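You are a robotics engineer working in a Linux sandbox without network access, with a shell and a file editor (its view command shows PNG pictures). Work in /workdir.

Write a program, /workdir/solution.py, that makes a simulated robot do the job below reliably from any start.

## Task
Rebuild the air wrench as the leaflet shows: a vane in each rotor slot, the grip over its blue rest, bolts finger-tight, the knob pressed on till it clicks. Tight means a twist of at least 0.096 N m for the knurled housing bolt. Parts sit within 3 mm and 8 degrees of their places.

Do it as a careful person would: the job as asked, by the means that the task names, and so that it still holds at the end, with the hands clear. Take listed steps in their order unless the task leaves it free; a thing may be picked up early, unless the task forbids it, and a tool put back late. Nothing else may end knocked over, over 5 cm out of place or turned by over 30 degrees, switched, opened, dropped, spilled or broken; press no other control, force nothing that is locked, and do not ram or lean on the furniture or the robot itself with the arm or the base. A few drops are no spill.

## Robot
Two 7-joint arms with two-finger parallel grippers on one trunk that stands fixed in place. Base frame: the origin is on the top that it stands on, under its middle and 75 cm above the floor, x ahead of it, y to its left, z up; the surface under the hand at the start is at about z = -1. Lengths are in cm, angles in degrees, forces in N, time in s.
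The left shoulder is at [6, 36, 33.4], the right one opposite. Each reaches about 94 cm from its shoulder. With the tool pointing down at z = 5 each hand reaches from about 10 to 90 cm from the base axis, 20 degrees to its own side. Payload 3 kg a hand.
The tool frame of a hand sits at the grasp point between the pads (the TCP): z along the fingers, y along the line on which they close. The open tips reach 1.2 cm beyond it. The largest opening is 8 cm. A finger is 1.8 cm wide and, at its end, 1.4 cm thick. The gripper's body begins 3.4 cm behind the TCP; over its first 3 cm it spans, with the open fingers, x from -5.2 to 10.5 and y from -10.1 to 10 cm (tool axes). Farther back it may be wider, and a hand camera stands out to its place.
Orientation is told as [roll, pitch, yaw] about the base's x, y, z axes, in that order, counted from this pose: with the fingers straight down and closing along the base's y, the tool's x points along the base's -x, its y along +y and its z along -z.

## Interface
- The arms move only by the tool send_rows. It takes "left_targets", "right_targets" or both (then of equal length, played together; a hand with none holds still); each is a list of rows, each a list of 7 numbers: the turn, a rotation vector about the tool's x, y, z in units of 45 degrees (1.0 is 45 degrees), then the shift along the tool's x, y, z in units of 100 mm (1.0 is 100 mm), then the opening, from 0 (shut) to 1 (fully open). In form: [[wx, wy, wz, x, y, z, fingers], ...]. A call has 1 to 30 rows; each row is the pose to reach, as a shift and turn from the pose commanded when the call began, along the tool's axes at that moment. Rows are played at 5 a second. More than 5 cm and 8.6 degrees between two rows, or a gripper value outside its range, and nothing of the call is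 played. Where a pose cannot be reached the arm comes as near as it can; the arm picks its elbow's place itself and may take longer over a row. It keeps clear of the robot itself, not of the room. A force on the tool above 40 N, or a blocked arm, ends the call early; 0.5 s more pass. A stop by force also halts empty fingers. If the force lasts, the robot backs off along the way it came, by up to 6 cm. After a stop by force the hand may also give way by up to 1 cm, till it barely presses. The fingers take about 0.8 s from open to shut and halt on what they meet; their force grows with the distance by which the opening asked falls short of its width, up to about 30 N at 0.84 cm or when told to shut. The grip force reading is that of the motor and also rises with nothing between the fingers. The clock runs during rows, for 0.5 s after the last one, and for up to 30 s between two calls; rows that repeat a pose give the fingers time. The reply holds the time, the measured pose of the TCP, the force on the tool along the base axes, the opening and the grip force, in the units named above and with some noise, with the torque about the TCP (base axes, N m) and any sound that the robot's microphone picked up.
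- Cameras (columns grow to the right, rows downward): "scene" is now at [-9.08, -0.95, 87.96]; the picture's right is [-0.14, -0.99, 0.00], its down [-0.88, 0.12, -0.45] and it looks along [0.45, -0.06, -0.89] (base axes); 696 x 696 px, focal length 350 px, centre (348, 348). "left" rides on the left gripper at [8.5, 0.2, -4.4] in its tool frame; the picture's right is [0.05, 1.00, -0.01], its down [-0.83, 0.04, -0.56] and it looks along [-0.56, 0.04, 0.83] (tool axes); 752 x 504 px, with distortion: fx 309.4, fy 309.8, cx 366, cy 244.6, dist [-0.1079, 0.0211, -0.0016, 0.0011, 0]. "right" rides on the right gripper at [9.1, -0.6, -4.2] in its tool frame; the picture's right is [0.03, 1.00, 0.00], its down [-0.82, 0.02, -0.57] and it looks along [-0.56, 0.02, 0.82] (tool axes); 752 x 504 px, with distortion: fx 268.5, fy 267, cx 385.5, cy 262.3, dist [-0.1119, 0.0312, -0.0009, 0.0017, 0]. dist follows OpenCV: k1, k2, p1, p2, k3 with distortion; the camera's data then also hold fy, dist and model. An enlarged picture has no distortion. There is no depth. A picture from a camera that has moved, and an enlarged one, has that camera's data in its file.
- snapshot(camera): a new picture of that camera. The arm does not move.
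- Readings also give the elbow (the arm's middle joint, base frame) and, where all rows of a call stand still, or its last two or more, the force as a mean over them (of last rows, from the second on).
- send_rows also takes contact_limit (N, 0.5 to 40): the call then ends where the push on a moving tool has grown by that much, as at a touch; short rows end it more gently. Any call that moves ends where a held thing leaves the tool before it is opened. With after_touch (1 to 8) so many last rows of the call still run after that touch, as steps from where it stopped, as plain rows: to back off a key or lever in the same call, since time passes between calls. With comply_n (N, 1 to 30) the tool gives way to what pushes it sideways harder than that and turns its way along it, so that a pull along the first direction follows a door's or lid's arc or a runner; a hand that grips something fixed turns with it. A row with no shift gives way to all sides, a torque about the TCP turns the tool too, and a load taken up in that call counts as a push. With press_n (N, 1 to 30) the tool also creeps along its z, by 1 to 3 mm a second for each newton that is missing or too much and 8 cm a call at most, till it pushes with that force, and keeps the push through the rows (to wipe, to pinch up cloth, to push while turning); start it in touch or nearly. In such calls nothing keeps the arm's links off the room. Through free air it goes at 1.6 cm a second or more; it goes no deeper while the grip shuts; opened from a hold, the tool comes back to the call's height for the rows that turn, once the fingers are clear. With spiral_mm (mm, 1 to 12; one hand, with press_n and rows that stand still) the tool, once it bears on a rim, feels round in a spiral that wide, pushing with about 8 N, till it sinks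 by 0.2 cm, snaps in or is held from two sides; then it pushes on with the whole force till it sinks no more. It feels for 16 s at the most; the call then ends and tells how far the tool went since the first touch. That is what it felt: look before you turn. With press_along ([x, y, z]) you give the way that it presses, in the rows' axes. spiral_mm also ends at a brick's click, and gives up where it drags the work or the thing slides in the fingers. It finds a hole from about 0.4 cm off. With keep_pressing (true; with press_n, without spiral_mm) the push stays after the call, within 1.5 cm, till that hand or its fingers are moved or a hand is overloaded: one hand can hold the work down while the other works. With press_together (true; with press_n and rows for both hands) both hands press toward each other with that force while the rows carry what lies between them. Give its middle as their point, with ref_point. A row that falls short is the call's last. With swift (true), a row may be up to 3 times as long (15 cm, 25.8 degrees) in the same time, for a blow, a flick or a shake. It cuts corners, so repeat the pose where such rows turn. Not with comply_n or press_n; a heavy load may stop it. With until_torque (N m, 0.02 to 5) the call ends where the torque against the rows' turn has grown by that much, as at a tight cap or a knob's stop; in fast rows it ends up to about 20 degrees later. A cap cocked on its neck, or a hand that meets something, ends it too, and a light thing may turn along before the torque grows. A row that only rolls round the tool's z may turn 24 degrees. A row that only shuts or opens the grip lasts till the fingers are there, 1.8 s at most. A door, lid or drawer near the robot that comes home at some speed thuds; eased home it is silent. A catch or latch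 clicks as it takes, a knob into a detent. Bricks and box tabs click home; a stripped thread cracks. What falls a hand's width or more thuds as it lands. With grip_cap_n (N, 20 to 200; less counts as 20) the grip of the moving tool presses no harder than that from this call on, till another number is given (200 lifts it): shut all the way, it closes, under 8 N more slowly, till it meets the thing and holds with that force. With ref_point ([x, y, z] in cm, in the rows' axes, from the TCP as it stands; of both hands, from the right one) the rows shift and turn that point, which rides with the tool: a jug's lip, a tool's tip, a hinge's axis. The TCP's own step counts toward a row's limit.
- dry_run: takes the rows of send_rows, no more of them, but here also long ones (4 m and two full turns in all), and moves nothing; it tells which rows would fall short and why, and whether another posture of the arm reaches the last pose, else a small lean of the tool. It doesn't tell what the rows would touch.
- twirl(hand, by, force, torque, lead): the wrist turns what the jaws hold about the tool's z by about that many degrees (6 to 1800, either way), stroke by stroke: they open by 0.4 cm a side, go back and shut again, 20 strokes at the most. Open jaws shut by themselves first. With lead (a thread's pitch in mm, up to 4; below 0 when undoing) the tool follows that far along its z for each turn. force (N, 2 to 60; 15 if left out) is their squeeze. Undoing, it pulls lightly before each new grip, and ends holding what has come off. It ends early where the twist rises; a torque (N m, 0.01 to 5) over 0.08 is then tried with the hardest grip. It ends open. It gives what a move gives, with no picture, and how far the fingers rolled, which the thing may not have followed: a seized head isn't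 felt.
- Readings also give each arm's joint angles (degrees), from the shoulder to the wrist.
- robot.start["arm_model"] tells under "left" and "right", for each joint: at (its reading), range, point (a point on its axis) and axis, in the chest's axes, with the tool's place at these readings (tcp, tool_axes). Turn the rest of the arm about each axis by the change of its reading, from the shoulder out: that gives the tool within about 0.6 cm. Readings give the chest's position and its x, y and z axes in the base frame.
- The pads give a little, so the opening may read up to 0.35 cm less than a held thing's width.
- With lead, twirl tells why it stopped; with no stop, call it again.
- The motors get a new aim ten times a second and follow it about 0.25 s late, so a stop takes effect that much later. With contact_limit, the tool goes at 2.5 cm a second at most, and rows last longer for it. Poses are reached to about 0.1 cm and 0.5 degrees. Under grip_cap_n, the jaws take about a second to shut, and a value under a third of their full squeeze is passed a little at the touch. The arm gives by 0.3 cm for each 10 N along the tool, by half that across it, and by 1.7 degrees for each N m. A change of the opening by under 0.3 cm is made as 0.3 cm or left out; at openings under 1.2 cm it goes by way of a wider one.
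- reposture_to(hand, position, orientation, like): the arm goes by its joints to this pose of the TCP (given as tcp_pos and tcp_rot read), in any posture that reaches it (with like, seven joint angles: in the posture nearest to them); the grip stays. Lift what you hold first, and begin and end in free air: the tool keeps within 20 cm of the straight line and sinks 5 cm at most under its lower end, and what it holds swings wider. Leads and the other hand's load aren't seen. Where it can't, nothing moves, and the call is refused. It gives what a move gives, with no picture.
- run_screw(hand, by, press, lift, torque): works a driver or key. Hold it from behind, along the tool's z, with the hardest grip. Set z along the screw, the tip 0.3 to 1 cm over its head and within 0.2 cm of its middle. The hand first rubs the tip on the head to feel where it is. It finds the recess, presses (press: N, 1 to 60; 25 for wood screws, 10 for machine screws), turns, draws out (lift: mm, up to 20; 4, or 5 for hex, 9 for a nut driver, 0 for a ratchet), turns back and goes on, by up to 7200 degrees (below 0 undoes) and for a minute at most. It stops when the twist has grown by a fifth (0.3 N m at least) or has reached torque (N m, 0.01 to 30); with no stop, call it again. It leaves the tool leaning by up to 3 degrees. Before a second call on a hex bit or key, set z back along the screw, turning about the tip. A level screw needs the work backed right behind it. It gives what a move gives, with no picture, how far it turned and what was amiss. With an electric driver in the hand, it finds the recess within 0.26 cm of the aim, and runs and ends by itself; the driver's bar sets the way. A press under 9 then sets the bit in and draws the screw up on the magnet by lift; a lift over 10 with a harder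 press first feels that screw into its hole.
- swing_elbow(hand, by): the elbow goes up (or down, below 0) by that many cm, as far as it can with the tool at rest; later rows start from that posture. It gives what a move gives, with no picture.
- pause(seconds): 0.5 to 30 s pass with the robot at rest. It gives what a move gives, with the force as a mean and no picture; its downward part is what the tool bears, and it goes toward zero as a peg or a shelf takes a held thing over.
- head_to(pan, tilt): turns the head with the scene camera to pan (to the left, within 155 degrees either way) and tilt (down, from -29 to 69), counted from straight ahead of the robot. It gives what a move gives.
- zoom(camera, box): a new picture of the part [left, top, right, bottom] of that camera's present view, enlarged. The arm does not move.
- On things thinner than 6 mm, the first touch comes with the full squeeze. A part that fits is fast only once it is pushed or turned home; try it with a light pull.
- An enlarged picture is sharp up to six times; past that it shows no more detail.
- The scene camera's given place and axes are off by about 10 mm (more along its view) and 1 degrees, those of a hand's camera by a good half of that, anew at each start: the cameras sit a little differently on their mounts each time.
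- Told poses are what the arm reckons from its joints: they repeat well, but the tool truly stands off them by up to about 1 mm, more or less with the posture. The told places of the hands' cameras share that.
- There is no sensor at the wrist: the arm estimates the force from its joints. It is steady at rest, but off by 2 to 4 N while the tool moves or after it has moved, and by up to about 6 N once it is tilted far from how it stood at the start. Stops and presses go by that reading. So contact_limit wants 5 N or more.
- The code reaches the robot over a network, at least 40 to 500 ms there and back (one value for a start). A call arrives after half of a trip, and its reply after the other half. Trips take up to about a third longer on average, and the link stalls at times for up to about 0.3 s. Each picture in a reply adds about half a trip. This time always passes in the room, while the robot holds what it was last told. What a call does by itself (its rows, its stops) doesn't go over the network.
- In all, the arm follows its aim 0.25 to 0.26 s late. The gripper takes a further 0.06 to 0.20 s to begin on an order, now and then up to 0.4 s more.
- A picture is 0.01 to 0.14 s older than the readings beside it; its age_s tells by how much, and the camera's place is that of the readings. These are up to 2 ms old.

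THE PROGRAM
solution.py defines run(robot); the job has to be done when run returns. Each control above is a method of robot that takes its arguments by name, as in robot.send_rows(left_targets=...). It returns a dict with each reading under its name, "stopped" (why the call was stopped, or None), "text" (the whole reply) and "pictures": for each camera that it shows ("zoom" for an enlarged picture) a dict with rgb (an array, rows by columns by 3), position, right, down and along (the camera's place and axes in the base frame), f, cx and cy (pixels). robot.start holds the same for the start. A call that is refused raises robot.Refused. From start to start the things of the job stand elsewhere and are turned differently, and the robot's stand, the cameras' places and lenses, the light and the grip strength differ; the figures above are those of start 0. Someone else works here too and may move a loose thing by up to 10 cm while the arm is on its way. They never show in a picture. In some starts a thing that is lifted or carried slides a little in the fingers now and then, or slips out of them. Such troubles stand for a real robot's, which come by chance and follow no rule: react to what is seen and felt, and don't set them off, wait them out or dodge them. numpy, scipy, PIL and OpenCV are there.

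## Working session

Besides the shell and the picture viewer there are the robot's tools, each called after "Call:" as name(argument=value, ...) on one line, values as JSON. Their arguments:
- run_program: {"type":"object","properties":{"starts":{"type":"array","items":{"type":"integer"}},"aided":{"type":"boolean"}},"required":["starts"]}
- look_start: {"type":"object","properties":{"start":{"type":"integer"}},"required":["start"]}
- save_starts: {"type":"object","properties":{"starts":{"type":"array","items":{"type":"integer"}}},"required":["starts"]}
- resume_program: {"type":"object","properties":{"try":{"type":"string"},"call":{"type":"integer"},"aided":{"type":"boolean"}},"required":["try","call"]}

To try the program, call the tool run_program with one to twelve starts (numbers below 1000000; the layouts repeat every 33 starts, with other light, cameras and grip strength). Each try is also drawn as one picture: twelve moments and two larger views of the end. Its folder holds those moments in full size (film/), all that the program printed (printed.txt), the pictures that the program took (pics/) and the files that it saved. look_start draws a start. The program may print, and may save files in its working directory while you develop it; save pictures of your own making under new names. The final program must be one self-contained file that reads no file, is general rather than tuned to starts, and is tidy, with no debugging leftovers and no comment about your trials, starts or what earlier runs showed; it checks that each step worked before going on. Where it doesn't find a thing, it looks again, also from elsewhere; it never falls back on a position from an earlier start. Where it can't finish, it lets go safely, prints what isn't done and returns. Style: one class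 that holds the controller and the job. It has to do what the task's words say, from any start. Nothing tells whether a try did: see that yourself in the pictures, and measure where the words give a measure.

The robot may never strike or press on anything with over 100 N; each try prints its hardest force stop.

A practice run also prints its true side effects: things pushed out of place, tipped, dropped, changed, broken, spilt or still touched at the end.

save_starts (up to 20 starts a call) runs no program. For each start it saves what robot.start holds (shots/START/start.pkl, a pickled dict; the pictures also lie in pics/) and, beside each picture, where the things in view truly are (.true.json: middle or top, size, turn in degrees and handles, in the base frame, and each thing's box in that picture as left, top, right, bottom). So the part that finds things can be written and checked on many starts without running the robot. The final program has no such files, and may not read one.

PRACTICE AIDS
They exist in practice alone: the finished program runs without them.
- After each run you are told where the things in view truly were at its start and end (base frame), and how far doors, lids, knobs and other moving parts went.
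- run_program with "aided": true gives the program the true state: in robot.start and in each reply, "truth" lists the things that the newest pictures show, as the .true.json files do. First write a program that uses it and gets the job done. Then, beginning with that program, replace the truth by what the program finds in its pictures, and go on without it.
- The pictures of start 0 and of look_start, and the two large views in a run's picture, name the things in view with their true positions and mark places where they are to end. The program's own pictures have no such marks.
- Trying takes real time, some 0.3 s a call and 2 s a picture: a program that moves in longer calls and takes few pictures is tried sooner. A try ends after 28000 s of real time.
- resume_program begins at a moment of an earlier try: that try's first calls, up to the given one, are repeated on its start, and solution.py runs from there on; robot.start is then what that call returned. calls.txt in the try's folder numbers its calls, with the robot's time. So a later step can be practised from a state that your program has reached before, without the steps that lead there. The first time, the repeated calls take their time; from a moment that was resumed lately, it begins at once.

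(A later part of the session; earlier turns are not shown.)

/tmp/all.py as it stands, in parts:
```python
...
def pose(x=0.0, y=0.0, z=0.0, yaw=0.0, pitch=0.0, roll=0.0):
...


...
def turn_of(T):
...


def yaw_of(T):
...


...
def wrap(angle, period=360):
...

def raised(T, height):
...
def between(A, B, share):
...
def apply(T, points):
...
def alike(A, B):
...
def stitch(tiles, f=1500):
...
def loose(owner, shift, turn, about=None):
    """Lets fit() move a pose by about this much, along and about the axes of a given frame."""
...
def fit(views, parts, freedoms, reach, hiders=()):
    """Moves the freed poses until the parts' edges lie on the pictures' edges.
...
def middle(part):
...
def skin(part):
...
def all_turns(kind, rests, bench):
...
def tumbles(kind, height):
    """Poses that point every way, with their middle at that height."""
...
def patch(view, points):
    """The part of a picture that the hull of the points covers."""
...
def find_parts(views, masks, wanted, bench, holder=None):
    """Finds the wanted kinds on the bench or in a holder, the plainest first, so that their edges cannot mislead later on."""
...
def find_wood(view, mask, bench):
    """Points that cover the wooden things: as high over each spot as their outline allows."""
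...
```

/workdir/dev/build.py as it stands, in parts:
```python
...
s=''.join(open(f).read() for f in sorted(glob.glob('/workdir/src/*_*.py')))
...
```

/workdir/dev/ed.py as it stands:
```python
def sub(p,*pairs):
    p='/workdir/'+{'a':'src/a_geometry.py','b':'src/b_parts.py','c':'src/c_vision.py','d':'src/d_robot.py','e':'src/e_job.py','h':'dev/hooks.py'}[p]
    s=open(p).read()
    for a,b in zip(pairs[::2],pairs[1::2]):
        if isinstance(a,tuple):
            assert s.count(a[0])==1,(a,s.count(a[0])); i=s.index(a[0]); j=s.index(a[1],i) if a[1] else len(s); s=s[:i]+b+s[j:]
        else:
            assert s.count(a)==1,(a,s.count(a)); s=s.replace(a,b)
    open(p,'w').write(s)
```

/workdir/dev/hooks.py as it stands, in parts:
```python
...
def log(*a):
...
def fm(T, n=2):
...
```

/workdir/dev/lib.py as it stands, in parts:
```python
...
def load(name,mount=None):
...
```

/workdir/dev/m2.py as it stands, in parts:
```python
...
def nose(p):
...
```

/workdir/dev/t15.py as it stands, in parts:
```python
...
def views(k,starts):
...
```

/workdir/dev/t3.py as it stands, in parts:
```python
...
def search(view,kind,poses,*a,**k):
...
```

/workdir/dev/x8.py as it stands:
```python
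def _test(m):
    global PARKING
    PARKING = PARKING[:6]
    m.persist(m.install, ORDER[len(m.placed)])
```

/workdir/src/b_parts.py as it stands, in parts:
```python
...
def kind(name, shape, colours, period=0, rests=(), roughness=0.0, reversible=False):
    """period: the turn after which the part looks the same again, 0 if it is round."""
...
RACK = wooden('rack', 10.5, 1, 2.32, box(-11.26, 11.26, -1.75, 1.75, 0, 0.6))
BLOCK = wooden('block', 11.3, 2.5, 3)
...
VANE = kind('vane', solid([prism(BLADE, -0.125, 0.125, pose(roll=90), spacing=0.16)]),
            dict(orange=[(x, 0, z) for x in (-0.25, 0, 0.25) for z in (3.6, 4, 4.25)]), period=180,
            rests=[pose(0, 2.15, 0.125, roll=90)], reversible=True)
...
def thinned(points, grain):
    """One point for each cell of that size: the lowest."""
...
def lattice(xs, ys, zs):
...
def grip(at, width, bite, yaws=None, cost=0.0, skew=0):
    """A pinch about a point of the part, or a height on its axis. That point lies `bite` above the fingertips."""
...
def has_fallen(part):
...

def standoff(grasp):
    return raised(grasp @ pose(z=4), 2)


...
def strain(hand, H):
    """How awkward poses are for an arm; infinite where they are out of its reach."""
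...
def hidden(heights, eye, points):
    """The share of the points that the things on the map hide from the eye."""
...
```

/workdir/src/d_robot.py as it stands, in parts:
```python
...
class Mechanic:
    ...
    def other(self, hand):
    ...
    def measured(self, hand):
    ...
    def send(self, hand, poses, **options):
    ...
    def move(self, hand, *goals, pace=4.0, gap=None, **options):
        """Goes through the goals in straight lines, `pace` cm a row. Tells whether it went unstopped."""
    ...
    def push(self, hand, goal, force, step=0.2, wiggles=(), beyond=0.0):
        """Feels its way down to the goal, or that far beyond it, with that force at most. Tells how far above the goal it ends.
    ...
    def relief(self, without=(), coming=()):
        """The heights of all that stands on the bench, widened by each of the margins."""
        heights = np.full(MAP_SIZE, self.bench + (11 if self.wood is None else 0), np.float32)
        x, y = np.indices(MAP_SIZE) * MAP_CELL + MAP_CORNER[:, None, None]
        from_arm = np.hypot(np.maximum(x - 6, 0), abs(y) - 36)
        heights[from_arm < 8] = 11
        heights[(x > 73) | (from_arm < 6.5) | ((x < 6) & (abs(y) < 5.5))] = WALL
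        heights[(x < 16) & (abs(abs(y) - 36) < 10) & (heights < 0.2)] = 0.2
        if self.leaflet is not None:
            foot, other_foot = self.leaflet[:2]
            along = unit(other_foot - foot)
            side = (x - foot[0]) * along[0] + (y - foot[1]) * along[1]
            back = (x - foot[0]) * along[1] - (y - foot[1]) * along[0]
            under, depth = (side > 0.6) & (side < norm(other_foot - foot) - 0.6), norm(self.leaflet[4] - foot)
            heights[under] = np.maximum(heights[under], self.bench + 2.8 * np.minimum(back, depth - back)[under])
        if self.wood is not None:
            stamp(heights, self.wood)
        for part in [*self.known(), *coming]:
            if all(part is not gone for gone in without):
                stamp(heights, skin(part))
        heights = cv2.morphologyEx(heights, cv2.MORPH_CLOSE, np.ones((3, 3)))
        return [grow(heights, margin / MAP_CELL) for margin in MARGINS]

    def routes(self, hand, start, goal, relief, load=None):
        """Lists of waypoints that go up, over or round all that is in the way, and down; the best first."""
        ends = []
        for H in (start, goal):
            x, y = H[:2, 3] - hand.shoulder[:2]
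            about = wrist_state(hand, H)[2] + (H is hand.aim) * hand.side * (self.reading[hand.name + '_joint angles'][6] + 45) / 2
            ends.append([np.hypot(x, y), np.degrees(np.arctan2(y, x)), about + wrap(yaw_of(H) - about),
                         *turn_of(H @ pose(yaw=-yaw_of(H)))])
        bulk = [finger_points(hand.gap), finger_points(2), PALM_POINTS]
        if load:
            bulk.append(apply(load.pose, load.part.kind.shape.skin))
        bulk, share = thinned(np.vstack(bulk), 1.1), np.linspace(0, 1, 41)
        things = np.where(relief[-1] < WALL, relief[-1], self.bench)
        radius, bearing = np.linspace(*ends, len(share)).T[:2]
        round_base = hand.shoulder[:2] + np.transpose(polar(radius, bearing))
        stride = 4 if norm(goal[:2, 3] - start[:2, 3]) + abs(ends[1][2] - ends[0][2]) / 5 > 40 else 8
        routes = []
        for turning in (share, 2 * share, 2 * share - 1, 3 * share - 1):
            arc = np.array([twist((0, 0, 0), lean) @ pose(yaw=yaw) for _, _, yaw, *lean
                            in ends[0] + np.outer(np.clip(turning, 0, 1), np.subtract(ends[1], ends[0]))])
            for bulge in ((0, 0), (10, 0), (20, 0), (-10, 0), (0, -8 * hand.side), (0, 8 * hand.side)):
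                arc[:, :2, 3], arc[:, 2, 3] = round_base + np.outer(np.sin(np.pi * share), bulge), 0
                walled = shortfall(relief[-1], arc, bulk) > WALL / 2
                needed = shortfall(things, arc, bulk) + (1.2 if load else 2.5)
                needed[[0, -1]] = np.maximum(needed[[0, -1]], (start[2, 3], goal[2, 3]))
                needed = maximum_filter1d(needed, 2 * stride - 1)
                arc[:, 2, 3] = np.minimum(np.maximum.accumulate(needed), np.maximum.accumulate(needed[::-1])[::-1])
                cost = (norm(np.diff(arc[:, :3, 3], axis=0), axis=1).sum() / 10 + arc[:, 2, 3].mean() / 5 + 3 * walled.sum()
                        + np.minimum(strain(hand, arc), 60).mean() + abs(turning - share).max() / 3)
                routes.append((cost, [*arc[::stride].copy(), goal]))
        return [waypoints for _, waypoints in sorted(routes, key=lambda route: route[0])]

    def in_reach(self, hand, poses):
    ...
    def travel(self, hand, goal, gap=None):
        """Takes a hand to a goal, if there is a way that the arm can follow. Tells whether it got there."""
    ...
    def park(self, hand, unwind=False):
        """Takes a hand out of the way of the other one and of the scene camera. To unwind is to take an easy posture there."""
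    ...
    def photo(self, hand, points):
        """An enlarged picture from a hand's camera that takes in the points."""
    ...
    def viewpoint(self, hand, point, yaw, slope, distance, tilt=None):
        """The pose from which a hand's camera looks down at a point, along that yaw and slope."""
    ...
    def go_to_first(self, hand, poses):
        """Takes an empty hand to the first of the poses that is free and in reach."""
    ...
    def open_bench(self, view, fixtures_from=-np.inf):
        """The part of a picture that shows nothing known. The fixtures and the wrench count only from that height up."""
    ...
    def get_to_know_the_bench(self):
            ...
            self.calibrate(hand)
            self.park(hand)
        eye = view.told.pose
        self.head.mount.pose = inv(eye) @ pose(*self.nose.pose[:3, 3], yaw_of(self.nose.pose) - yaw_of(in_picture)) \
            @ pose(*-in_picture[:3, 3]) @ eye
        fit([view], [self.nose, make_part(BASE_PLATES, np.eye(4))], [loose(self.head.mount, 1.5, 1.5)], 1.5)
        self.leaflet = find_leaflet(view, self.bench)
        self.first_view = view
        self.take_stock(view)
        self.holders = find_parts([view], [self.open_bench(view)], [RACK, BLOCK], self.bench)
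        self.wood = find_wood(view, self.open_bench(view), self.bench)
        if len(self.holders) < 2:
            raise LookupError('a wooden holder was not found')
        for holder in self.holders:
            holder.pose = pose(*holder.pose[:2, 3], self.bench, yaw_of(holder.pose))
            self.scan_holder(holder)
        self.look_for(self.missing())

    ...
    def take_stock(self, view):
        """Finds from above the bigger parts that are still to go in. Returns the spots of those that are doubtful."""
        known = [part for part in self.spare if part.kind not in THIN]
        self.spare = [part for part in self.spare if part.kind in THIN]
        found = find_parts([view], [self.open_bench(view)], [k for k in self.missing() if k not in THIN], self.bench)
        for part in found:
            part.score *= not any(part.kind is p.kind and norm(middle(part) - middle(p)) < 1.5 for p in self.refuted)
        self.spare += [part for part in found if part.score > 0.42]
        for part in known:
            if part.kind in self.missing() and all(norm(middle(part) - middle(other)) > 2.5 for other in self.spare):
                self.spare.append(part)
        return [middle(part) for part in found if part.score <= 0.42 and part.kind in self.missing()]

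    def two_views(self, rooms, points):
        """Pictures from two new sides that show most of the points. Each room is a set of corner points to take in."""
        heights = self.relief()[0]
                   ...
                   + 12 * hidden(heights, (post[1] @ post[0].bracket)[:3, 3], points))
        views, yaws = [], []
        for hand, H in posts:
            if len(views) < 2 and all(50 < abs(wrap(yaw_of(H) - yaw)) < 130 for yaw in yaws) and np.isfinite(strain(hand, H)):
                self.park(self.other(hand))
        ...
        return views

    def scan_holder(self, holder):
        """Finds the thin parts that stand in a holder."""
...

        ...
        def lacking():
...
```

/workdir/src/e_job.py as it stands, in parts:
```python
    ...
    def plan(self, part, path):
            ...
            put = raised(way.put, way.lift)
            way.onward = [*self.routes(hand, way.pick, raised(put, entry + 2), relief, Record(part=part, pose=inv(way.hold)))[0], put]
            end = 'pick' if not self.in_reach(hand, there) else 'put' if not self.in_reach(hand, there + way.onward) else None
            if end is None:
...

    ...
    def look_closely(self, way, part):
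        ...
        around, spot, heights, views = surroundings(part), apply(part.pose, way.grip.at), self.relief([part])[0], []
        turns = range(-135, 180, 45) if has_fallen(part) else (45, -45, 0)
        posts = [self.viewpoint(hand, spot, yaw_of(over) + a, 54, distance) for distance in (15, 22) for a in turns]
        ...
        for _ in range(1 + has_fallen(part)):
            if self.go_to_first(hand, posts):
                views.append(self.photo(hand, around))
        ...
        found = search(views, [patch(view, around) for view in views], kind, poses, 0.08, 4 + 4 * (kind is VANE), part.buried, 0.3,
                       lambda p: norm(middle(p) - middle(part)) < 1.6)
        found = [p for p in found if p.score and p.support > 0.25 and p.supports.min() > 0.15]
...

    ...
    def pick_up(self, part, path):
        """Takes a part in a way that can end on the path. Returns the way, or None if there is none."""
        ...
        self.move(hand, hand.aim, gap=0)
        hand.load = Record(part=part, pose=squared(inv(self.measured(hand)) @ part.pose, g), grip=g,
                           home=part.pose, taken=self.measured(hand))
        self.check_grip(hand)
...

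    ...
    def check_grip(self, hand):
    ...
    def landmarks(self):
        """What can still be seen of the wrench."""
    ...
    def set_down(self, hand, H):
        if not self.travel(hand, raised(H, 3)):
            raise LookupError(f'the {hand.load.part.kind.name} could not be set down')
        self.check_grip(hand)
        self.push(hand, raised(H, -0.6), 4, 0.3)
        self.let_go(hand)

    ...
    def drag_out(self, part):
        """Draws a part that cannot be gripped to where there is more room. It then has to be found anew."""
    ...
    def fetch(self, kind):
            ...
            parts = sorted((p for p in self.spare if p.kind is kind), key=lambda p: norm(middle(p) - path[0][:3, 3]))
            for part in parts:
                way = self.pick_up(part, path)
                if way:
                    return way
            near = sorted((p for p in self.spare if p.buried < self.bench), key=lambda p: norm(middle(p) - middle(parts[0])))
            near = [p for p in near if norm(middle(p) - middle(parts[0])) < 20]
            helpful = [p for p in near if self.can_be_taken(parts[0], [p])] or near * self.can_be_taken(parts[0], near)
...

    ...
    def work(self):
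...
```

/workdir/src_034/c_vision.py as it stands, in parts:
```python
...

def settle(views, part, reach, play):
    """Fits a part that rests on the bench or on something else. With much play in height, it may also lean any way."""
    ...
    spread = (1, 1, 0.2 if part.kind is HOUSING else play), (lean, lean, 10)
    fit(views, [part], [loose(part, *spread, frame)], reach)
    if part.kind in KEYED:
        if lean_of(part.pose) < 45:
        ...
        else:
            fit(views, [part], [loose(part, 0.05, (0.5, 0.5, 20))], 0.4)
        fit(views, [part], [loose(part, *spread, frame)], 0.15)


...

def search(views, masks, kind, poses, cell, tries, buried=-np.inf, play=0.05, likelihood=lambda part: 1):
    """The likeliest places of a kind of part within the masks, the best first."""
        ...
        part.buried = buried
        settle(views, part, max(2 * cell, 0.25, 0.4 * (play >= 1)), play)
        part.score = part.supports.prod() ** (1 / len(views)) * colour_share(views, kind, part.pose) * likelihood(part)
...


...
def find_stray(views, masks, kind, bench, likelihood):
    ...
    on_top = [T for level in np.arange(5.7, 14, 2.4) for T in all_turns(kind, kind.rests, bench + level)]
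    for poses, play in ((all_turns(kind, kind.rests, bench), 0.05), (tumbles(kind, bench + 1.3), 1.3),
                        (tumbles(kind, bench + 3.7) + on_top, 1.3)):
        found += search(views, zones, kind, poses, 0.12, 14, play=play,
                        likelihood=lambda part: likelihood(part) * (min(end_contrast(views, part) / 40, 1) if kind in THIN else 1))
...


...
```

```bash
cd /workdir/dev; ./lg 035_start15 190 | grep -v "reposture\|find_parts"
```

```text
[790 1116s] ===== vane 10 wall 976
[790 1116s] plan vane (32.45,3.32,0.04|y141.9 l90.3) NONE
[790 1116s] NOTE drags 109 [[-2.5, -2.6, -5.1], [-6.1, -0.3, -5.1]] ('left', 4, '(-5.75,-3.22,-3.70|y-15.0 l10.0)', [-1.3, -3.2, 0.0])
[803 1144s]   push 3N left 0.60: -4.56/0 -4.76/3 -4.78/5 -4.75/1 xy [-5.57 -3.29] F [-2. -3.  6.]
[806 1150s] TROUBLE LookupError('the vane has been drawn into the open')
[824 1168s] ===== vane 10 wall 1037
[847 1214s] NOTE scan [31.  7. -1.] ['vane']
[861 1246s] find_stray vane (31.2,8.2,0.1|y-8.4 l90.9)0.52 34s
[861 1246s] plan vane (31.23,8.24,0.15|y-8.4 l90.9) NONE
[861 1246s] ASIDE vane
[863 1246s] plan vane (31.23,8.24,0.15|y-8.4 l90.9) left cost 6.6 w1 pick (29.4,5.6,1.1|y-86.2 l20.4) put (44.7,42.7,0.3|y78.0 l0.8) lift 0.04
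[873 1295s] close True (31.25,8.20,0.07|y-28.2 l90.1) chg (0.01,-0.09,0.03|-0.8,0.1,-19.8) sup 0.56
[875 1295s] plan vane (31.25,8.20,0.07|y-28.2 l90.1) NONE
[877 1295s] plan vane (31.25,8.20,0.07|y-28.2 l90.1) NONE
[877 1295s] plan vane (31.25,8.20,0.07|y-28.2 l90.1) NONE
[879 1295s] plan vane (31.25,8.20,0.07|y-28.2 l90.1) left cost 7.7 w1 pick (29.7,5.0,1.3|y-86.0 l15.4) put (45.4,42.2,0.4|y33.0 l15.1) lift 0.04
[888 1319s] close True (31.29,8.25,0.06|y-28.2 l90.1) chg (0.01,-0.01,-0.06|0.0,0.0,-0.0) sup 0.50
[891 1321s] still True (-0.05,0.00,0.03|0.0,-0.0,0.0) sup 0.44
[897 1328s]   push 3N left 0.32: -4.83/0 -4.96/4 -4.95/0 xy [-4.09 -5.12] F [-2. -2.  7.]
[916 1353s]   push 4N left 0.66: -3.15/1 -5.88/3 -5.89/7 -5.88/-0 xy [-40.32   9.59] F [-4. -4. 10.]
[916 1353s] let go at (-40.32,9.59,-5.88|y175.7 l90.0) F [-2.5, -2.8, 2.1]
[921 1357s] plan vane (41.79,41.99,-0.72|y90.0 l90.0) left cost 12.9 w1 pick (45.8,42.0,0.7|y-0.0 l40.0) put (36.0,-0.8,9.6|y157.3 l50.0) lift 2.78
[929 1372s] close True (41.42,41.87,-0.76|y91.7 l90.2) chg (-0.12,-0.04,-0.37|0.2,1.7,0.0) sup 0.62
[932 1373s] still True (-0.03,-0.00,-0.02|0.0,0.0,-0.0) sup 0.78
[938 1381s]   push 3N left 0.26: -5.31/0 -5.47/4 -5.47/-0 xy [-40.12  12.41] F [-2. -3.  3.]
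[949 1402s] show ok (-0.03,0.01,-0.08|-0.1,0.6,-0.9) sup 0.59
[957 1412s] load ok (0.00,0.00,0.01|0.0,-0.0,0.0) sup 0.58
[963 1420s]   push 4N left -0.01: 5.21/1 4.49/0 xy [ 1.3  -0.66] F [-2. -3.  2.]
[965 1420s] load ok (0.01,0.00,-0.01|0.0,-0.0,0.0) sup 0.63
[968 1425s]   push 6N left 0.02: 4.16/-0 3.60/1 xy [ 1.31 -0.72] F [-3. -2.  3.]
[968 1425s] let go at (1.31,-0.72,3.60|y-26.9 l0.1) F [-2.7, -2.4, 2.6]
[973 1429s] SEATED vane (0.00,0.00,0.00|0.0,0.0,-0.0) in nose (1.30,-0.65,0.50|y-27.1 l0.0) sup 0.63
[973 1429s] END wall 1344 cpu 91
```

```bash
cd /workdir/dev; export OMP_NUM_THREADS=1 OPENBLAS_NUM_THREADS=1; ./lg 034_start15 190 | sed -n '5,16p'; cat > e10.py <<'EOF'
from ed import sub
sub('c',
"def settle(views, part, reach, play):", "def settle(views, part, reach, play, hiders):",
"    fit(views, [part], [loose(part, *spread, frame)], reach)\n", "    fit(views, [part], [loose(part, *spread, frame)], reach, hiders)\n",
"(0.5, 0.5, 20))], 0.4)", "(0.5, 0.5, 20))], 0.4, hiders)",
"[loose(part, *spread, frame)], 0.15)", "[loose(part, *spread, frame)], 0.15, hiders)",
"play=0.05, likelihood=lambda part: 1):", "play=0.05, likelihood=lambda part: 1, hiders=()):",
"0.4 * (play >= 1)), play)", "0.4 * (play >= 1)), play, hiders)",
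("    for poses, play in ((all_turns(kind, kind.rests, bench), 0.05)", "        found += search(views, zones"),
"""    anyhow = [(tumbles(kind, bench + 1.3), 1.3), (tumbles(kind, bench + 3.7) + on_top, 1.3)] * (len(views) > 1)
    for poses, play in [(all_turns(kind, [rest], bench), 0.05) for rest in kind.rests] + anyhow:
""")
sub('d',
("        views, yaws = [], []\n", "    def scan_holder"),
"""        views, sights = [], []
        for least, (hand, H) in ((least, post) for least in (0.75, 0.3) for post in posts):
            if len(views) < 2 and all(abs(H[:3, 1] @ sight) > least for sight in sights) and np.isfinite(strain(hand, H)):
                self.park(self.other(hand))
                if self.go_to_first(hand, [H]):
                    views.append(stitch([self.photo(hand, room) for room in rooms], 1200 if len(rooms) > 1 else 800))
                    sights.append(pose(yaw=yaw_of(H))[:3, 0])
                    self.tried_posts.append(H)
        return views

""",
"            bulk.append(apply(load.pose, load.part.kind.shape.skin))\n",
"            bulk.append(apply(load.pose, load.part.kind.shape.skin))\n",
"+ (1.2 if load else 2.5)", "+ (1.5 + load.sag if load else 2.5)",
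"""        self.take_stock(view)
        self.holders = find_parts([view], [self.open_bench(view)], [RACK, BLOCK], self.bench)
        self.wood = find_wood(view, self.open_bench(view), self.bench)
""", """        self.take_stock(view)
""",
"""        return [middle(part) for part in found if part.score <= 0.42""",
"""        self.holders = self.holders or find_parts([view], [self.open_bench(view)], [RACK, BLOCK], self.bench)
        self.wood = find_wood(view, self.open_bench(view), self.bench)
        return [middle(part) for part in found if part.score <= 0.42""",
"""        if self.leaflet is not None:
            mask &= ~patch(""", """        else:
            for side in (-1, 1):
                mask &= ~patch(view, lattice(np.linspace(-4, 16.1, 9), side * np.linspace(25.8, 46.2, 9), (self.bench, 0)))
        if self.leaflet is not None:
            mask &= ~patch(""")
sub('b', "def standoff(grasp):", '''def sag(part, g):
    """How far a lying part may swing down when it is lifted by one end."""
    reach = norm(part.kind.shape.skin - g.at, axis=1)
    return has_fallen(part) * (norm(part.kind.shape.skin.mean(0) - g.at) > 1) * min(reach.max() - 1, 8) * (part.kind is not VANE)


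def standoff(grasp):''')
sub('e',
"""            way.onward = [*self.routes(hand, way.pick, raised(put, entry + 2), relief, Record(part=part, pose=inv(way.hold)))[0], put]
""", """            load = Record(part=part, pose=inv(way.hold), sag=sag(part, way.grip))
            way.onward = [*self.routes(hand, way.pick, raised(put, entry + 2), relief, load)[0], put]
""",
"part.pose, g), grip=g,\n", "part.pose, g), grip=g, sag=sag(part, g),\n",
"""        if not self.travel(hand, raised(H, 3)):
            raise LookupError(f'the {hand.load.part.kind.name} could not be set down')
        self.check_grip(hand)
        self.push(hand, raised(H, -0.6), 4, 0.3)
""", """        if not self.travel(hand, raised(H, 3 + hand.load.sag)):
            raise LookupError(f'the {hand.load.part.kind.name} could not be set down')
        self.push(hand, raised(H, -0.6), 8 if hand.load.sag else 4, 0.3)
""",
("        turns = range(-135, 180, 45) if has_fallen(part)", "            if self.go_to_first(hand, posts):"),
"""        bare = thinned(skin(part)[skin(part)[:, 2] > part.buried], 0.5)

        def shade(H):
            return hidden(heights, (H @ hand.bracket)[:3, 3], bare)

        posts = [self.viewpoint(hand, spot, yaw_of(over) + a, 54, distance) for distance in (15, 22) for a in range(-135, 181, 45)]
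        posts.sort(key=lambda H: strain(hand, H) + H[2, 3] / 2 + 9 * alike(H, over) + abs(wrap(yaw_of(H) - yaw_of(over))) / 40 + 15 * shade(H))
        for _ in range(2 if has_fallen(part) or shade(over) > 0.3 else 1):
""",
"                       lambda p: norm(middle(p) - middle(part)) < 1.6)", "                       lambda p: norm(middle(p) - middle(part)) < 1.6, self.landmarks())",
"""            for part in parts:
                way = self.pick_up(part, path)
""", """            for part in parts:
                if has_fallen(part) and len(self.tried_ways) > 3:
                    self.tried_ways = []
                    self.drag_out(part)
                way = self.pick_up(part, path)
""")
EOF
python3 e10.py; cat t3.py; cat t16.py
```

```text
[92 183s] ===== make room
[92 183s] ASIDE rotor
[96 194s] plan rotor (37.84,-23.99,1.15|y-170.3 l90.5) right cost 18.0 w4 pick (34.3,-22.8,1.8|y159.2 l10.0) put (43.4,-43.8,1.7|y-45.1 l19.4) lift 0.00
[105 209s] close True (29.82,-20.88,1.22|y127.3 l90.6) chg (-0.15,0.04,8.60|-2.0,179.0,-1.1) sup 0.43
[107 209s] plan rotor (29.82,-20.88,1.22|y127.3 l90.6) right cost 18.0 w4 pick (34.4,-22.7,1.9|y159.1 l10.0) put (44.6,-44.3,1.8|y135.1 l18.1) lift 0.00
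[116 226s] close True (29.83,-20.82,1.06|y126.9 l89.8) chg (-0.10,-0.14,-0.02|-0.6,0.6,-0.2) sup 0.39
[119 229s] still True (-0.03,0.04,-0.02|0.0,0.0,0.0) sup 0.24
[142 260s]   push 4N left 0.58: -1.28/1 -4.09/7 -4.08/0 xy [42.42  2.6 ] F [-3.  0.  6.]
[142 260s] let go at (42.42,2.60,-4.08|y160.9 l89.9) F [-1.2, -0.2, 0.7]
[145 264s] ===== bearing 0 wall 234
[150 272s] plan bearing (26.28,17.97,-0.91|y-0.0 l0.2) right cost 3.5 w2.8 pick (26.3,18.0,0.7|y-170.0 l0.2) put (35.3,1.1,5.7|y94.3 l0.0) lift 0.65
[157 283s] close True (26.36,18.04,-0.81|y0.0 l0.1) chg (0.08,0.08,0.10|-0.1,-0.3,0.0) sup 0.83
from lib import *
ST=pickle.load(open('scene_true.pkl','rb')); ims=[]
_s=search
def search(view,kind,poses,*a,**k):
    f=_s(view,kind,poses,*a,**k)
    if kind in THIN or len(poses)>30 and kind is not HOUSING: print('   ',kind.name,len(poses),' '.join(f"({middle(p)[0]:.0f},{middle(p)[1]:.0f}){p.score:.2f}" for p in f[:8 if kind is VANE else 5]))
    return f
for i in map(int,sys.argv[1:]):
    v=survey(i); tr=truth(i); v.mount.pose,bench=ST[i]; t0=time.time()
    lf=find_leaflet(v,bench); t1=time.time()
    mask=patch(v,[(0,-58,0),(70,-58,0),(70,58,0),(0,58,0)])&~patch(v,lf)
    for y0,y1,x in((26,47,16),(-47,-26,16),(-5.5,5.5,5),(-3.2,3.2,9.7)): mask&=~patch(v,[(-5,y0,0),(x,y0,0),(x,y1,0),(-5,y1,0)])
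    v.grey=np.median(v.rgb[mask],0)+6
    nose=_s(v,NOSE,all_turns(NOSE,NOSE.rests,bench),mask,.15,6)[0]; mask&=~outline(v,nose)
    f=find_parts(v,[HOUSING,COVER,CYLINDER,FRONT,REAR,KNOB,ROTOR,PIN]+[BEARING]*2+[VANE]*6+[BOLT]*3,mask,bench)
    print('start',i,len(f),f'{t1-t0:.1f}s {time.time()-t1:.1f}s',' '.join(f'{p.kind.name[:3]}{p.score:.2f}' for p in f if p.kind not in THIN))
    for p in f:
        if p.kind not in THIN: mask&=~outline(v,p)
    W=find_wood(v,mask,bench); im=draw(v,f+[nose],label=True)
    m=np.zeros(im.shape[:2],'u1'); uv=project(v,W).astype(int); m[uv[:,1],uv[:,0]]=1; cv2.drawContours(im,cv2.findContours(grow(m,2),cv2.RETR_EXTERNAL,1)[0],-1,(255,0,255),1)
    cv2.polylines(im,[project(v,lf[[2,0,1,3]]).astype('i4')],False,(0,0,255),2)
    ims.append(im[150:900,450:2050])
tile(ims[:2],'../pics/t.png',1,.9)
from lib import *
for d in sorted(glob.glob('../runs/032_start*')+glob.glob('../runs/031_start[0468]')):
    fs=sorted(glob.glob(d+'/s00*'))
    if not fs: continue
    m=mech(fs[0]); N=inv(m.nose.pose@pose(z=-NOSE_HEIGHT))
    vs,ms,w,b,_=found(sorted(glob.glob(d+'/f*.pkl'))[0]); t=time.time()
    r=find_parts(vs,ms,[RACK,BLOCK],b)
    print(d[-7:],' '.join(f'{p.kind.name[:3]}{fm(N@p.pose)}{p.score:.2f}' for p in r),'%.1fs'%(time.time()-t))
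```

```bash
cd /workdir/dev; export OMP_NUM_THREADS=1 OPENBLAS_NUM_THREADS=1; cat > e11.py <<'EOF'
from ed import sub
sub('b', " * (part.kind is not VANE)", "")
sub('d', """        if all_over and lacking():
""", """        self.wood = find_wood(view, self.open_bench(view), self.bench)
        if all_over and lacking():
""")
EOF
python3 e11.py; cat > x9.py <<'EOF'
def _test(m):
    done = set(); old = Mechanic.show; rng = None
    def show(s, hand, H):
        nonlocal rng
        seed = int(abs(s.robot.start['left_tcp_pos'][0]) * 100) + _SALT
        rng = rng or np.random.default_rng(seed)
        n = len(s.placed)
        if n not in done and (n + seed) % 3 == 0:
            done.add(n)
            W = [hand.aim, *s.routes(hand, hand.aim, H, s.relief([hand.load.part]), hand.load)[0]]
            if s.in_reach(hand, W[1:]):
                P = [between(a, b, t) for a, b in zip(W, W[1:]) for t in np.linspace(0, 1, int(max(norm((a - b)[:3, 3]) / 3.5, norm(turn_of(inv(a) @ b)) / 8)) + 2)[1:]]
                k = int(rng.uniform(0, 0.8) * len(P))
                s.move(hand, *P[:k + 1])
                s.send(hand, [P[k]])
                rows = s.rows(hand, [P[min(k + j, len(P) - 1)] for j in (1, 2, 3, 3)])
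                for r in list(rows.values())[0][1:]: r[6] = min(1, (hand.load.grip.width + 1.5) / 8)
                s.reading = s.robot.send_rows(**rows); hand.aim = s.measured(hand)
                log('NOTE INJECTED DROP', hand.load.part.kind.name, fm(inv(s.nose.pose) @ hand.aim @ hand.load.pose, 1))
                s.move(hand, hand.aim, gap=0); s.check_grip(hand)
        return old(s, hand, H)
    Mechanic.show = show
    m.work()
_SALT = 0
EOF
python3 build.py x8.py ../runs/032_start1/s10_1355.1.pkl
```

```text
2126 lines
```

Call:
resume_program(try="032_start1", call=758)

```text
start 1: the program ran to its end; ended at 2358 s after 579 calls; force stops 1, the hardest at 40 N; side effects: none; picture: runs/036_start1/film.png
truly, at the start (base frame, cm): motor bearing middle [30.3, -10.4, -0.3], turned -54.0 degrees; brass front plate middle [41.6, 20.3, -0.3], turned 170.0 degrees; slotted rotor middle [7.1, -15.0, 3.3], turned -62.0 degrees; dark motor cylinder middle [30.5, 41.0, 1.5], turned 57.0 degrees; silver rear plate middle [45.8, 26.2, 0.1], turned -166.0 degrees; motor bearing middle [14.5, -2.1, -0.3], turned 107.0 degrees; teal wrench housing middle [35.7, -25.5, 2.6], turned -93.0 degrees; black back cover middle [19.4, -42.7, 0.6], turned 41.0 degrees; knurled housing bolt middle [24.2, -26.4, 4.2], turned -97.0 degrees; knurled housing bolt middle [23.7, -30.3, 4.2], turned -97.0 degrees; knurled housing bolt middle [23.3, -34.3, 4.2], turned -97.0 degrees; red power knob middle [44.2, -6.4, 0.1], turned -109.0 degrees; leaflet middle [62.2, -0.4, 13.6], turned -100.0 degrees
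truly, at the end (base frame, cm): motor bearing middle [37.8, -4.3, 4.7], turned -29.0 degrees; dowel pin middle [37.6, -6.7, 7.6], turned -62.0 degrees; brass front plate middle [37.8, -4.3, 5.5], turned -95.0 degrees; slotted rotor middle [37.8, -4.3, 7.7], turned -35.0 degrees; dark motor cylinder middle [37.8, -4.3, 8.1], turned -96.0 degrees; rotor vane middle [37.0, -5.6, 8.0], turned 56.0 degrees; rotor vane middle [36.3, -4.1, 8.0], turned -5.0 degrees; rotor vane middle [38.8, -2.9, 8.0], turned -126.0 degrees; rotor vane middle [39.4, -4.4, 8.0], turned 175.0 degrees; rotor vane middle [38.4, -5.7, 8.0], turned 115.0 degrees; silver rear plate middle [45.8, 26.2, 0.1], turned -166.0 degrees; motor bearing middle [14.5, -2.1, -0.3], turned 107.0 degrees; teal wrench housing middle [46.2, -31.6, 2.1], turned -135.0 degrees; black back cover middle [19.4, -42.7, 0.6], turned 41.0 degrees; knurled housing bolt middle [24.2, -26.4, 4.2], turned -97.0 degrees; knurled housing bolt middle [23.7, -30.3, 4.2], turned -97.0 degrees
```

```bash
cd /workdir/dev; ./lg 036_start1 190 | grep -v "reposture\|find_parts" | head -70; tail -2 ../runs/036_start1/log.txt
```

```text
[759 1361s] ===== vane 10 wall 1064
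[782 1396s] NOTE scan [ 21 -42] ['vane']
[792 1418s] find_stray vane (24.9,-36.2,2.3|y-166.1 l89.7)0.35 22s
[792 1418s] plan vane (24.90,-36.20,2.28|y-166.1 l89.7) NONE
[792 1418s] ASIDE housing
[797 1451s] plan housing (35.52,-31.80,-0.63|y-93.4 l0.7) right cost 4.2 w3 pick (35.8,-26.8,4.0|y86.6 l10.7) put (45.2,-32.8,3.8|y45.0 l15.0) lift 0.00
[804 1466s] close True (35.37,-31.71,-0.72|y-93.3 l0.1) chg (-0.08,-0.15,-0.09|-0.4,0.6,0.1) sup 0.60
[807 1469s] still True (-0.01,-0.02,-0.00|-0.0,0.0,-0.0) sup 0.48
[826 1492s]   push 4N left 0.57: -3.08/0 -5.75/7 -5.76/0 xy [31.65  7.37] F [ 3.  0. -6.]
[826 1492s] let go at (31.65,7.37,-5.76|y-38.1 l5.3) F [3.3, 0.2, -3.4]
[829 1495s] plan vane (24.90,-36.20,2.28|y-166.1 l89.7) NONE
[829 1495s] ASIDE vane
[831 1495s] plan vane (25.42,-31.93,2.30|y152.4 l90.3) right cost 9.0 w1 pick (25.2,-34.8,3.6|y-49.2 l38.2) put (55.6,-46.8,0.7|y-40.0 l19.8) lift 0.02
[834 1510s] close True (25.44,-31.88,2.49|y176.0 l90.4) chg (0.05,-0.18,-0.05|-0.1,-0.1,23.6) sup 0.43
[834 1510s] plan vane (25.44,-31.88,2.49|y176.0 l90.4) NONE
[836 1510s] plan vane (25.44,-31.88,2.49|y176.0 l90.4) right cost 9.7 w1 pick (25.1,-35.2,3.8|y-46.1 l42.9) put (55.3,-46.9,0.8|y-85.1 l44.7) lift 0.02
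[839 1517s] close True (25.54,-31.24,2.44|y-179.7 l90.5) chg (-0.02,0.06,-0.64|-0.1,0.0,4.2) sup 0.52
[842 1519s] still True (0.07,-0.01,0.01|0.0,-0.0,0.0) sup 0.27
[847 1525s]   push 3N left 0.37: -2.31/0 -2.39/3 -2.37/1 xy [31.07 -9.49] F [ 1. -2.  5.]
[848 1526s] let go at (29.15,-11.24,-3.21|y-41.1 l85.5) F [2.5, 0.2, -0.1]
[851 1530s] TROUBLE LookupError('the vane is not in the fingers')
[870 1552s] ===== vane 10 wall 1266
[893 1597s] NOTE scan [36. -0. -1.] ['vane']
[903 1617s] find_stray vane (35.6,0.9,0.2|y7.4 l38.0)0.53 32s
[903 1617s] plan vane (35.60,0.94,0.20|y7.4 l38.0) NONE
[903 1617s] NOTE drags 287 [[-4.9, -2.8, -5.2], [-2.3, -3.2, -1.8]] ('left', 8, '(-1.50,-7.60,-1.12|y30.0 l0.0)', [-7.1, -2.9, -0.0])
[916 1662s]   push 3N left 0.01: -2.01/-0 -2.81/-0 xy [-1.49 -7.61] F [-0. -1.  1.]
[920 1671s] TROUBLE LookupError('the vane has been drawn into the open')
[937 1685s] ===== vane 10 wall 1411
[958 1721s] NOTE scan [36.  1. -1.] ['vane']
[964 1731s] find_stray vane (35.3,-1.5,0.2|y173.3 l89.5)0.65 14s
[964 1731s] plan vane (35.30,-1.46,0.24|y173.3 l89.5) NONE
[964 1731s] ASIDE cover
[964 1731s] plan cover (27.23,2.90,2.44|y173.2 l66.9) NONE
[964 1731s] plan cover (27.23,2.90,2.44|y173.2 l66.9) NONE
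[964 1731s] plan cover (27.23,2.90,2.44|y173.2 l66.9) NONE
[964 1731s] plan cover (27.23,2.90,2.44|y173.2 l66.9) NONE
[964 1731s] plan cover (27.23,2.90,2.44|y173.2 l66.9) NONE
[964 1731s] plan cover (27.23,2.90,2.44|y173.2 l66.9) NONE
[964 1731s] plan cover (27.23,2.90,2.44|y173.2 l66.9) NONE
[964 1731s] plan cover (27.23,2.90,2.44|y173.2 l66.9) NONE
[964 1731s] plan cover (27.23,2.90,2.44|y173.2 l66.9) NONE
[964 1731s] plan cover (27.23,2.90,2.44|y173.2 l66.9) NONE
[964 1731s] plan cover (27.23,2.90,2.44|y173.2 l66.9) NONE
[964 1731s] plan cover (27.23,2.90,2.44|y173.2 l66.9) NONE
[966 1731s] plan cover (27.23,2.90,2.44|y173.2 l66.9) left cost 0.3 w2.6 pick (29.0,2.7,3.7|y-6.7 l0.0) put (44.0,40.6,3.7|y-90.0 l3.0) lift 0.00
[974 1768s] close False (27.23,2.90,2.44|y173.2 l66.9) chg (0.00,0.00,0.00|-0.0,0.0,-0.0) sup 0.43
[974 1768s] TROUBLE LookupError('the cover is not where it was')
[992 1786s] ===== vane 10 wall 1521
[992 1786s] plan vane (35.30,-1.46,0.24|y173.3 l89.5) NONE
[992 1786s] ASIDE vane
[992 1786s] plan vane (35.30,-1.46,0.24|y173.3 l89.5) NONE
[992 1786s] plan vane (35.30,-1.46,0.24|y173.3 l89.5) NONE
[992 1786s] plan vane (35.30,-1.46,0.24|y173.3 l89.5) NONE
[992 1786s] plan vane (35.30,-1.46,0.24|y173.3 l89.5) NONE
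[992 1786s] plan vane (35.30,-1.46,0.24|y173.3 l89.5) NONE
[992 1786s] plan vane (35.30,-1.46,0.24|y173.3 l89.5) NONE
[992 1786s] plan vane (35.30,-1.46,0.24|y173.3 l89.5) NONE
[992 1786s] plan vane (35.30,-1.46,0.24|y173.3 l89.5) NONE
[992 1786s] plan vane (35.30,-1.46,0.24|y173.3 l89.5) NONE
[992 1786s] plan vane (35.30,-1.46,0.24|y173.3 l89.5) NONE
[992 1786s] plan vane (35.30,-1.46,0.24|y173.3 l89.5) NONE
[992 1786s] plan vane (35.30,-1.46,0.24|y173.3 l89.5) NONE
[992 1786s] NOTE drags 375 [[-2.5, -2.9, -5.1], [-6.8, -3.0, -5.1]] ('right', 0, '(-5.71,-3.36,-3.49|y-90.0 l35.0)', [-5.4, -5.4, 0.0])
[1005 1837s]   push 3N left 0.50: -4.16/0 -4.46/3 -4.47/5 -4.46/0 xy [-5.69 -2.66] F [0. 1. 7.]
[1009 1846s] TROUBLE LookupError('the vane has been drawn into the open')
[1028 1870s] ===== vane 10 wall 1630
[1047 1903s] NOTE scan [ -3. -57.  -1.] ['vane']
[1054 1918s] find_stray vane  0s
[1054 1918s] NOTE scan [31.  7.  0.] ['vane']
[1337 2357s] SEATED vane (0.00,0.00,0.00|0.0,0.0,0.0) in nose (1.32,-0.70,0.50|y-28.0 l0.0) sup 0.64
[1337 2357s] END wall 2242 cpu 404
```

```bash
cd /workdir/dev; cat > lg <<'EOF'
#!/bin/bash
# lg run [width] : condensed log
grep -v "  dry \|calibrated\|^  File\|^    \|Traceback\|reposture" /workdir/runs/$1/log.txt | cut -c1-${2:-230} | uniq -f2
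EOF
./lg 036_start1 170 | grep -v "find_parts" | awk '/^\[1054/{f=1} f' | head -60; python3 tile.py 1 0.55 1 ../runs/036_start1/o0792_stray.jpg ../runs/036_start1/o0839_closevane.jpg
```

```text
[1054 1918s] find_stray vane  0s
[1054 1918s] NOTE scan [31.  7.  0.] ['vane']
[1065 1944s] find_stray vane (34.4,4.5,0.2|y-11.0 l89.9)0.71 19s
[1065 1944s] plan vane (34.38,4.55,0.19|y-11.0 l89.9) NONE
[1065 1944s] ASIDE vane
[1067 1944s] plan vane (33.95,0.27,0.19|y-0.6 l90.1) left cost 5.8 w1 pick (34.4,3.4,1.3|y-111.8 l5.2) put (44.0,41.0,0.5|y74.0 l0.0) lift 0.00
[1076 1990s] close True (33.99,0.28,0.25|y-5.6 l89.9) chg (0.03,-0.06,0.01|0.2,-0.0,-5.0) sup 0.58
[1079 1992s] still True (-0.00,0.00,0.08|0.0,0.0,0.0) sup 0.56
[1086 1999s]   push 3N left 0.23: -5.02/0 -5.26/4 -5.26/0 xy [-7.25 -4.42] F [-1. -2.  3.]
[1111 2030s]   push 8N left 0.64: -0.95/1 -5.90/5 -5.90/11 -5.90/-0 xy [-48.76   0.32] F [-1. -2. 12.]
[1111 2030s] let go at (-48.76,0.32,-5.90|y-83.6 l90.0) F [-1.2, -1.7, 0.7]
[1114 2034s] NOTE drags 1056 [[-48.8, 0.3, -5.9], [-44.5, 0.8, -5.9]] ('left', 8, '(-50.16,-3.00,-4.58|y135.0 l0.0)', [-4.0, 4.0, -0.0])
[1125 2059s]   push 3N left 0.48: -5.45/1 -5.80/4 -5.79/0 xy [-50.17  -2.98] F [-1. -2.  4.]
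[1127 2060s]    send_rows left {'contact_limit': 14} [40.82, 45.94, 0.76] F [-0.3, -1.7, 2.1] gap 7.98 stopped in row 2 (left hand): the force on the tool passed its limi
[1128 2063s] TROUBLE LookupError('the vane has been drawn into the open')
[1146 2080s] ===== vane 10 wall 1843
[1164 2111s] NOTE scan [28. -0.  3.] ['vane']
[1177 2138s] find_stray vane (29.3,10.1,-0.1|y79.7 l34.6)0.30 54s
[1177 2138s] NOTE scan [44. 42. -1.] ['vane']
[1184 2180s] find_stray vane (44.0,44.5,-0.5|y1.4 l90.0)0.68 3s
[1186 2180s] plan vane (44.00,44.47,-0.55|y1.4 l90.0) left cost 14.0 w1 pick (43.9,40.4,0.8|y-89.8 l45.0) put (35.9,-4.7,10.0|y-36.0 l45.0) lift 2.67
[1195 2200s] close True (43.99,44.48,-0.58|y0.4 l90.1) chg (-0.02,-0.03,-0.01|0.1,0.1,-1.0) sup 0.67
[1198 2202s] still True (-0.01,0.00,0.02|-0.0,-0.0,-0.0) sup 0.80
[1204 2209s]   push 3N left 0.28: -5.24/0 -5.42/3 -5.42/0 xy [-45.88   0.73] F [ 0. -2.  4.]
[1213 2225s] show ok (-0.01,-0.05,-0.02|-0.4,-0.1,-0.7) sup 0.64
[1219 2232s] load ok (0.03,-0.02,0.00|-0.0,-0.0,0.0) sup 0.62
[1224 2237s] load ok (-0.03,0.00,0.00|0.0,0.1,0.0) sup 0.62
[1230 2244s]   push 4N left -0.02: 5.14/-0 4.47/0 xy [ 1.36 -0.74] F [ 1. -1. -0.]
[1232 2244s] load ok (0.01,0.00,-0.00|0.0,-0.0,-0.0) sup 0.61
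[1233 2244s]    send_rows left {} [35.76, -4.68, 14.0] F [0.9, -0.6, -0.7] gap 0.86 None {'left hand out of reach, approached as far as the arm can': 'row 1 (row 1: joint
[1234 2248s]   push 6N left 1.03: 4.49/8 4.80/8 xy [ 1.34 -0.79] F [ 0.  0. -2.]
[1239 2252s] show ok (-0.02,-0.01,-0.01|0.1,0.0,-0.1) sup 0.63
[1246 2260s] load ok (-0.01,0.00,0.00|0.0,0.0,0.0) sup 0.66
[1251 2267s]   push 4N left 0.05: 5.18/1 4.55/0 xy [ 1.33 -0.74] F [ 0. -1.  3.]
[1253 2267s] load ok (0.00,-0.00,-0.02|0.0,-0.0,0.0) sup 0.61
[1255 2270s]    send_rows left {} [35.79, -4.66, 13.87] F [0.3, -1.6, 2.6] gap 0.86 None {'left hand out of reach, approached as far as the arm can': 'row 1 (row 1: joint
[1256 2272s]   push 6N left 0.87: 4.35/3 4.35/10 4.80/11 xy [ 1.31 -0.72] F [ 0. -2.  3.]
[1261 2276s] show ok (0.04,0.01,0.03|0.2,-0.3,0.1) sup 0.62
[1267 2283s] load ok (-0.01,0.00,-0.01|0.0,0.0,0.0) sup 0.68
[1270 2286s] load ok (0.00,0.00,-0.00|0.0,0.0,0.0) sup 0.66
[1276 2294s]   push 4N left 0.21: 5.14/0 4.71/4 4.81/2 xy [ 1.33 -0.68] F [-1. -2.  1.]
[1278 2294s] load ok (-0.01,0.00,-0.01|0.0,0.0,0.0) sup 0.60
[1282 2300s]   push 6N left 0.98: 4.63/6 4.43/4 4.45/10 4.81/9 xy [ 1.22 -0.66] F [-1. -2.  0.]
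[1287 2304s] show ok (0.01,-0.06,0.00|-1.1,-0.0,-0.4) sup 0.64
[1294 2312s] load ok (0.01,-0.00,0.00|0.0,-0.0,0.0) sup 0.62
[1300 2320s]   push 4N left -0.01: 5.15/-1 4.49/1 xy [ 1.36 -0.73] F [-0. -3.  2.]
[1302 2320s] load ok (-0.02,-0.00,-0.01|-0.0,0.0,0.0) sup 0.62
[1307 2326s]    send_rows left {} [35.86, -4.58, 13.17] F [0.8, -2.4, 1.1] gap 0.86 None {'left hand out of reach, approached as far as the arm can': 'row 1 (row 1: joint
[1308 2328s]   push 6N left 0.15: 4.20/1 3.63/5 3.63/9 3.99/9 xy [ 1.39 -0.68] F [ 1. -2.  1.]
[1313 2332s] show ok (-0.02,0.02,0.02|0.4,-0.1,0.4) sup 0.62
[1319 2339s] load ok (0.02,0.00,0.01|0.0,-0.0,0.0) sup 0.66
[1325 2347s]   push 4N left 0.00: 5.15/1 4.50/2 xy [ 1.26 -0.68] F [-2. -2.  2.]
[1327 2347s] load ok (0.03,-0.01,0.00|-0.0,-0.0,0.0) sup 0.64
[1332 2354s]   push 6N left 0.05: 4.22/2 3.52/4 3.72/5 xy [ 1.4 -0.7] F [-0. -4. -0.]
[1332 2354s] let go at (1.40,-0.70,3.72|y152.2 l0.0) F [-0.2, -3.5, -0.1]
[1337 2357s] SEATED vane (0.00,0.00,0.00|0.0,0.0,0.0) in nose (1.32,-0.70,0.50|y-28.0 l0.0) sup 0.64
[1337 2357s] END wall 2242 cpu 404
```

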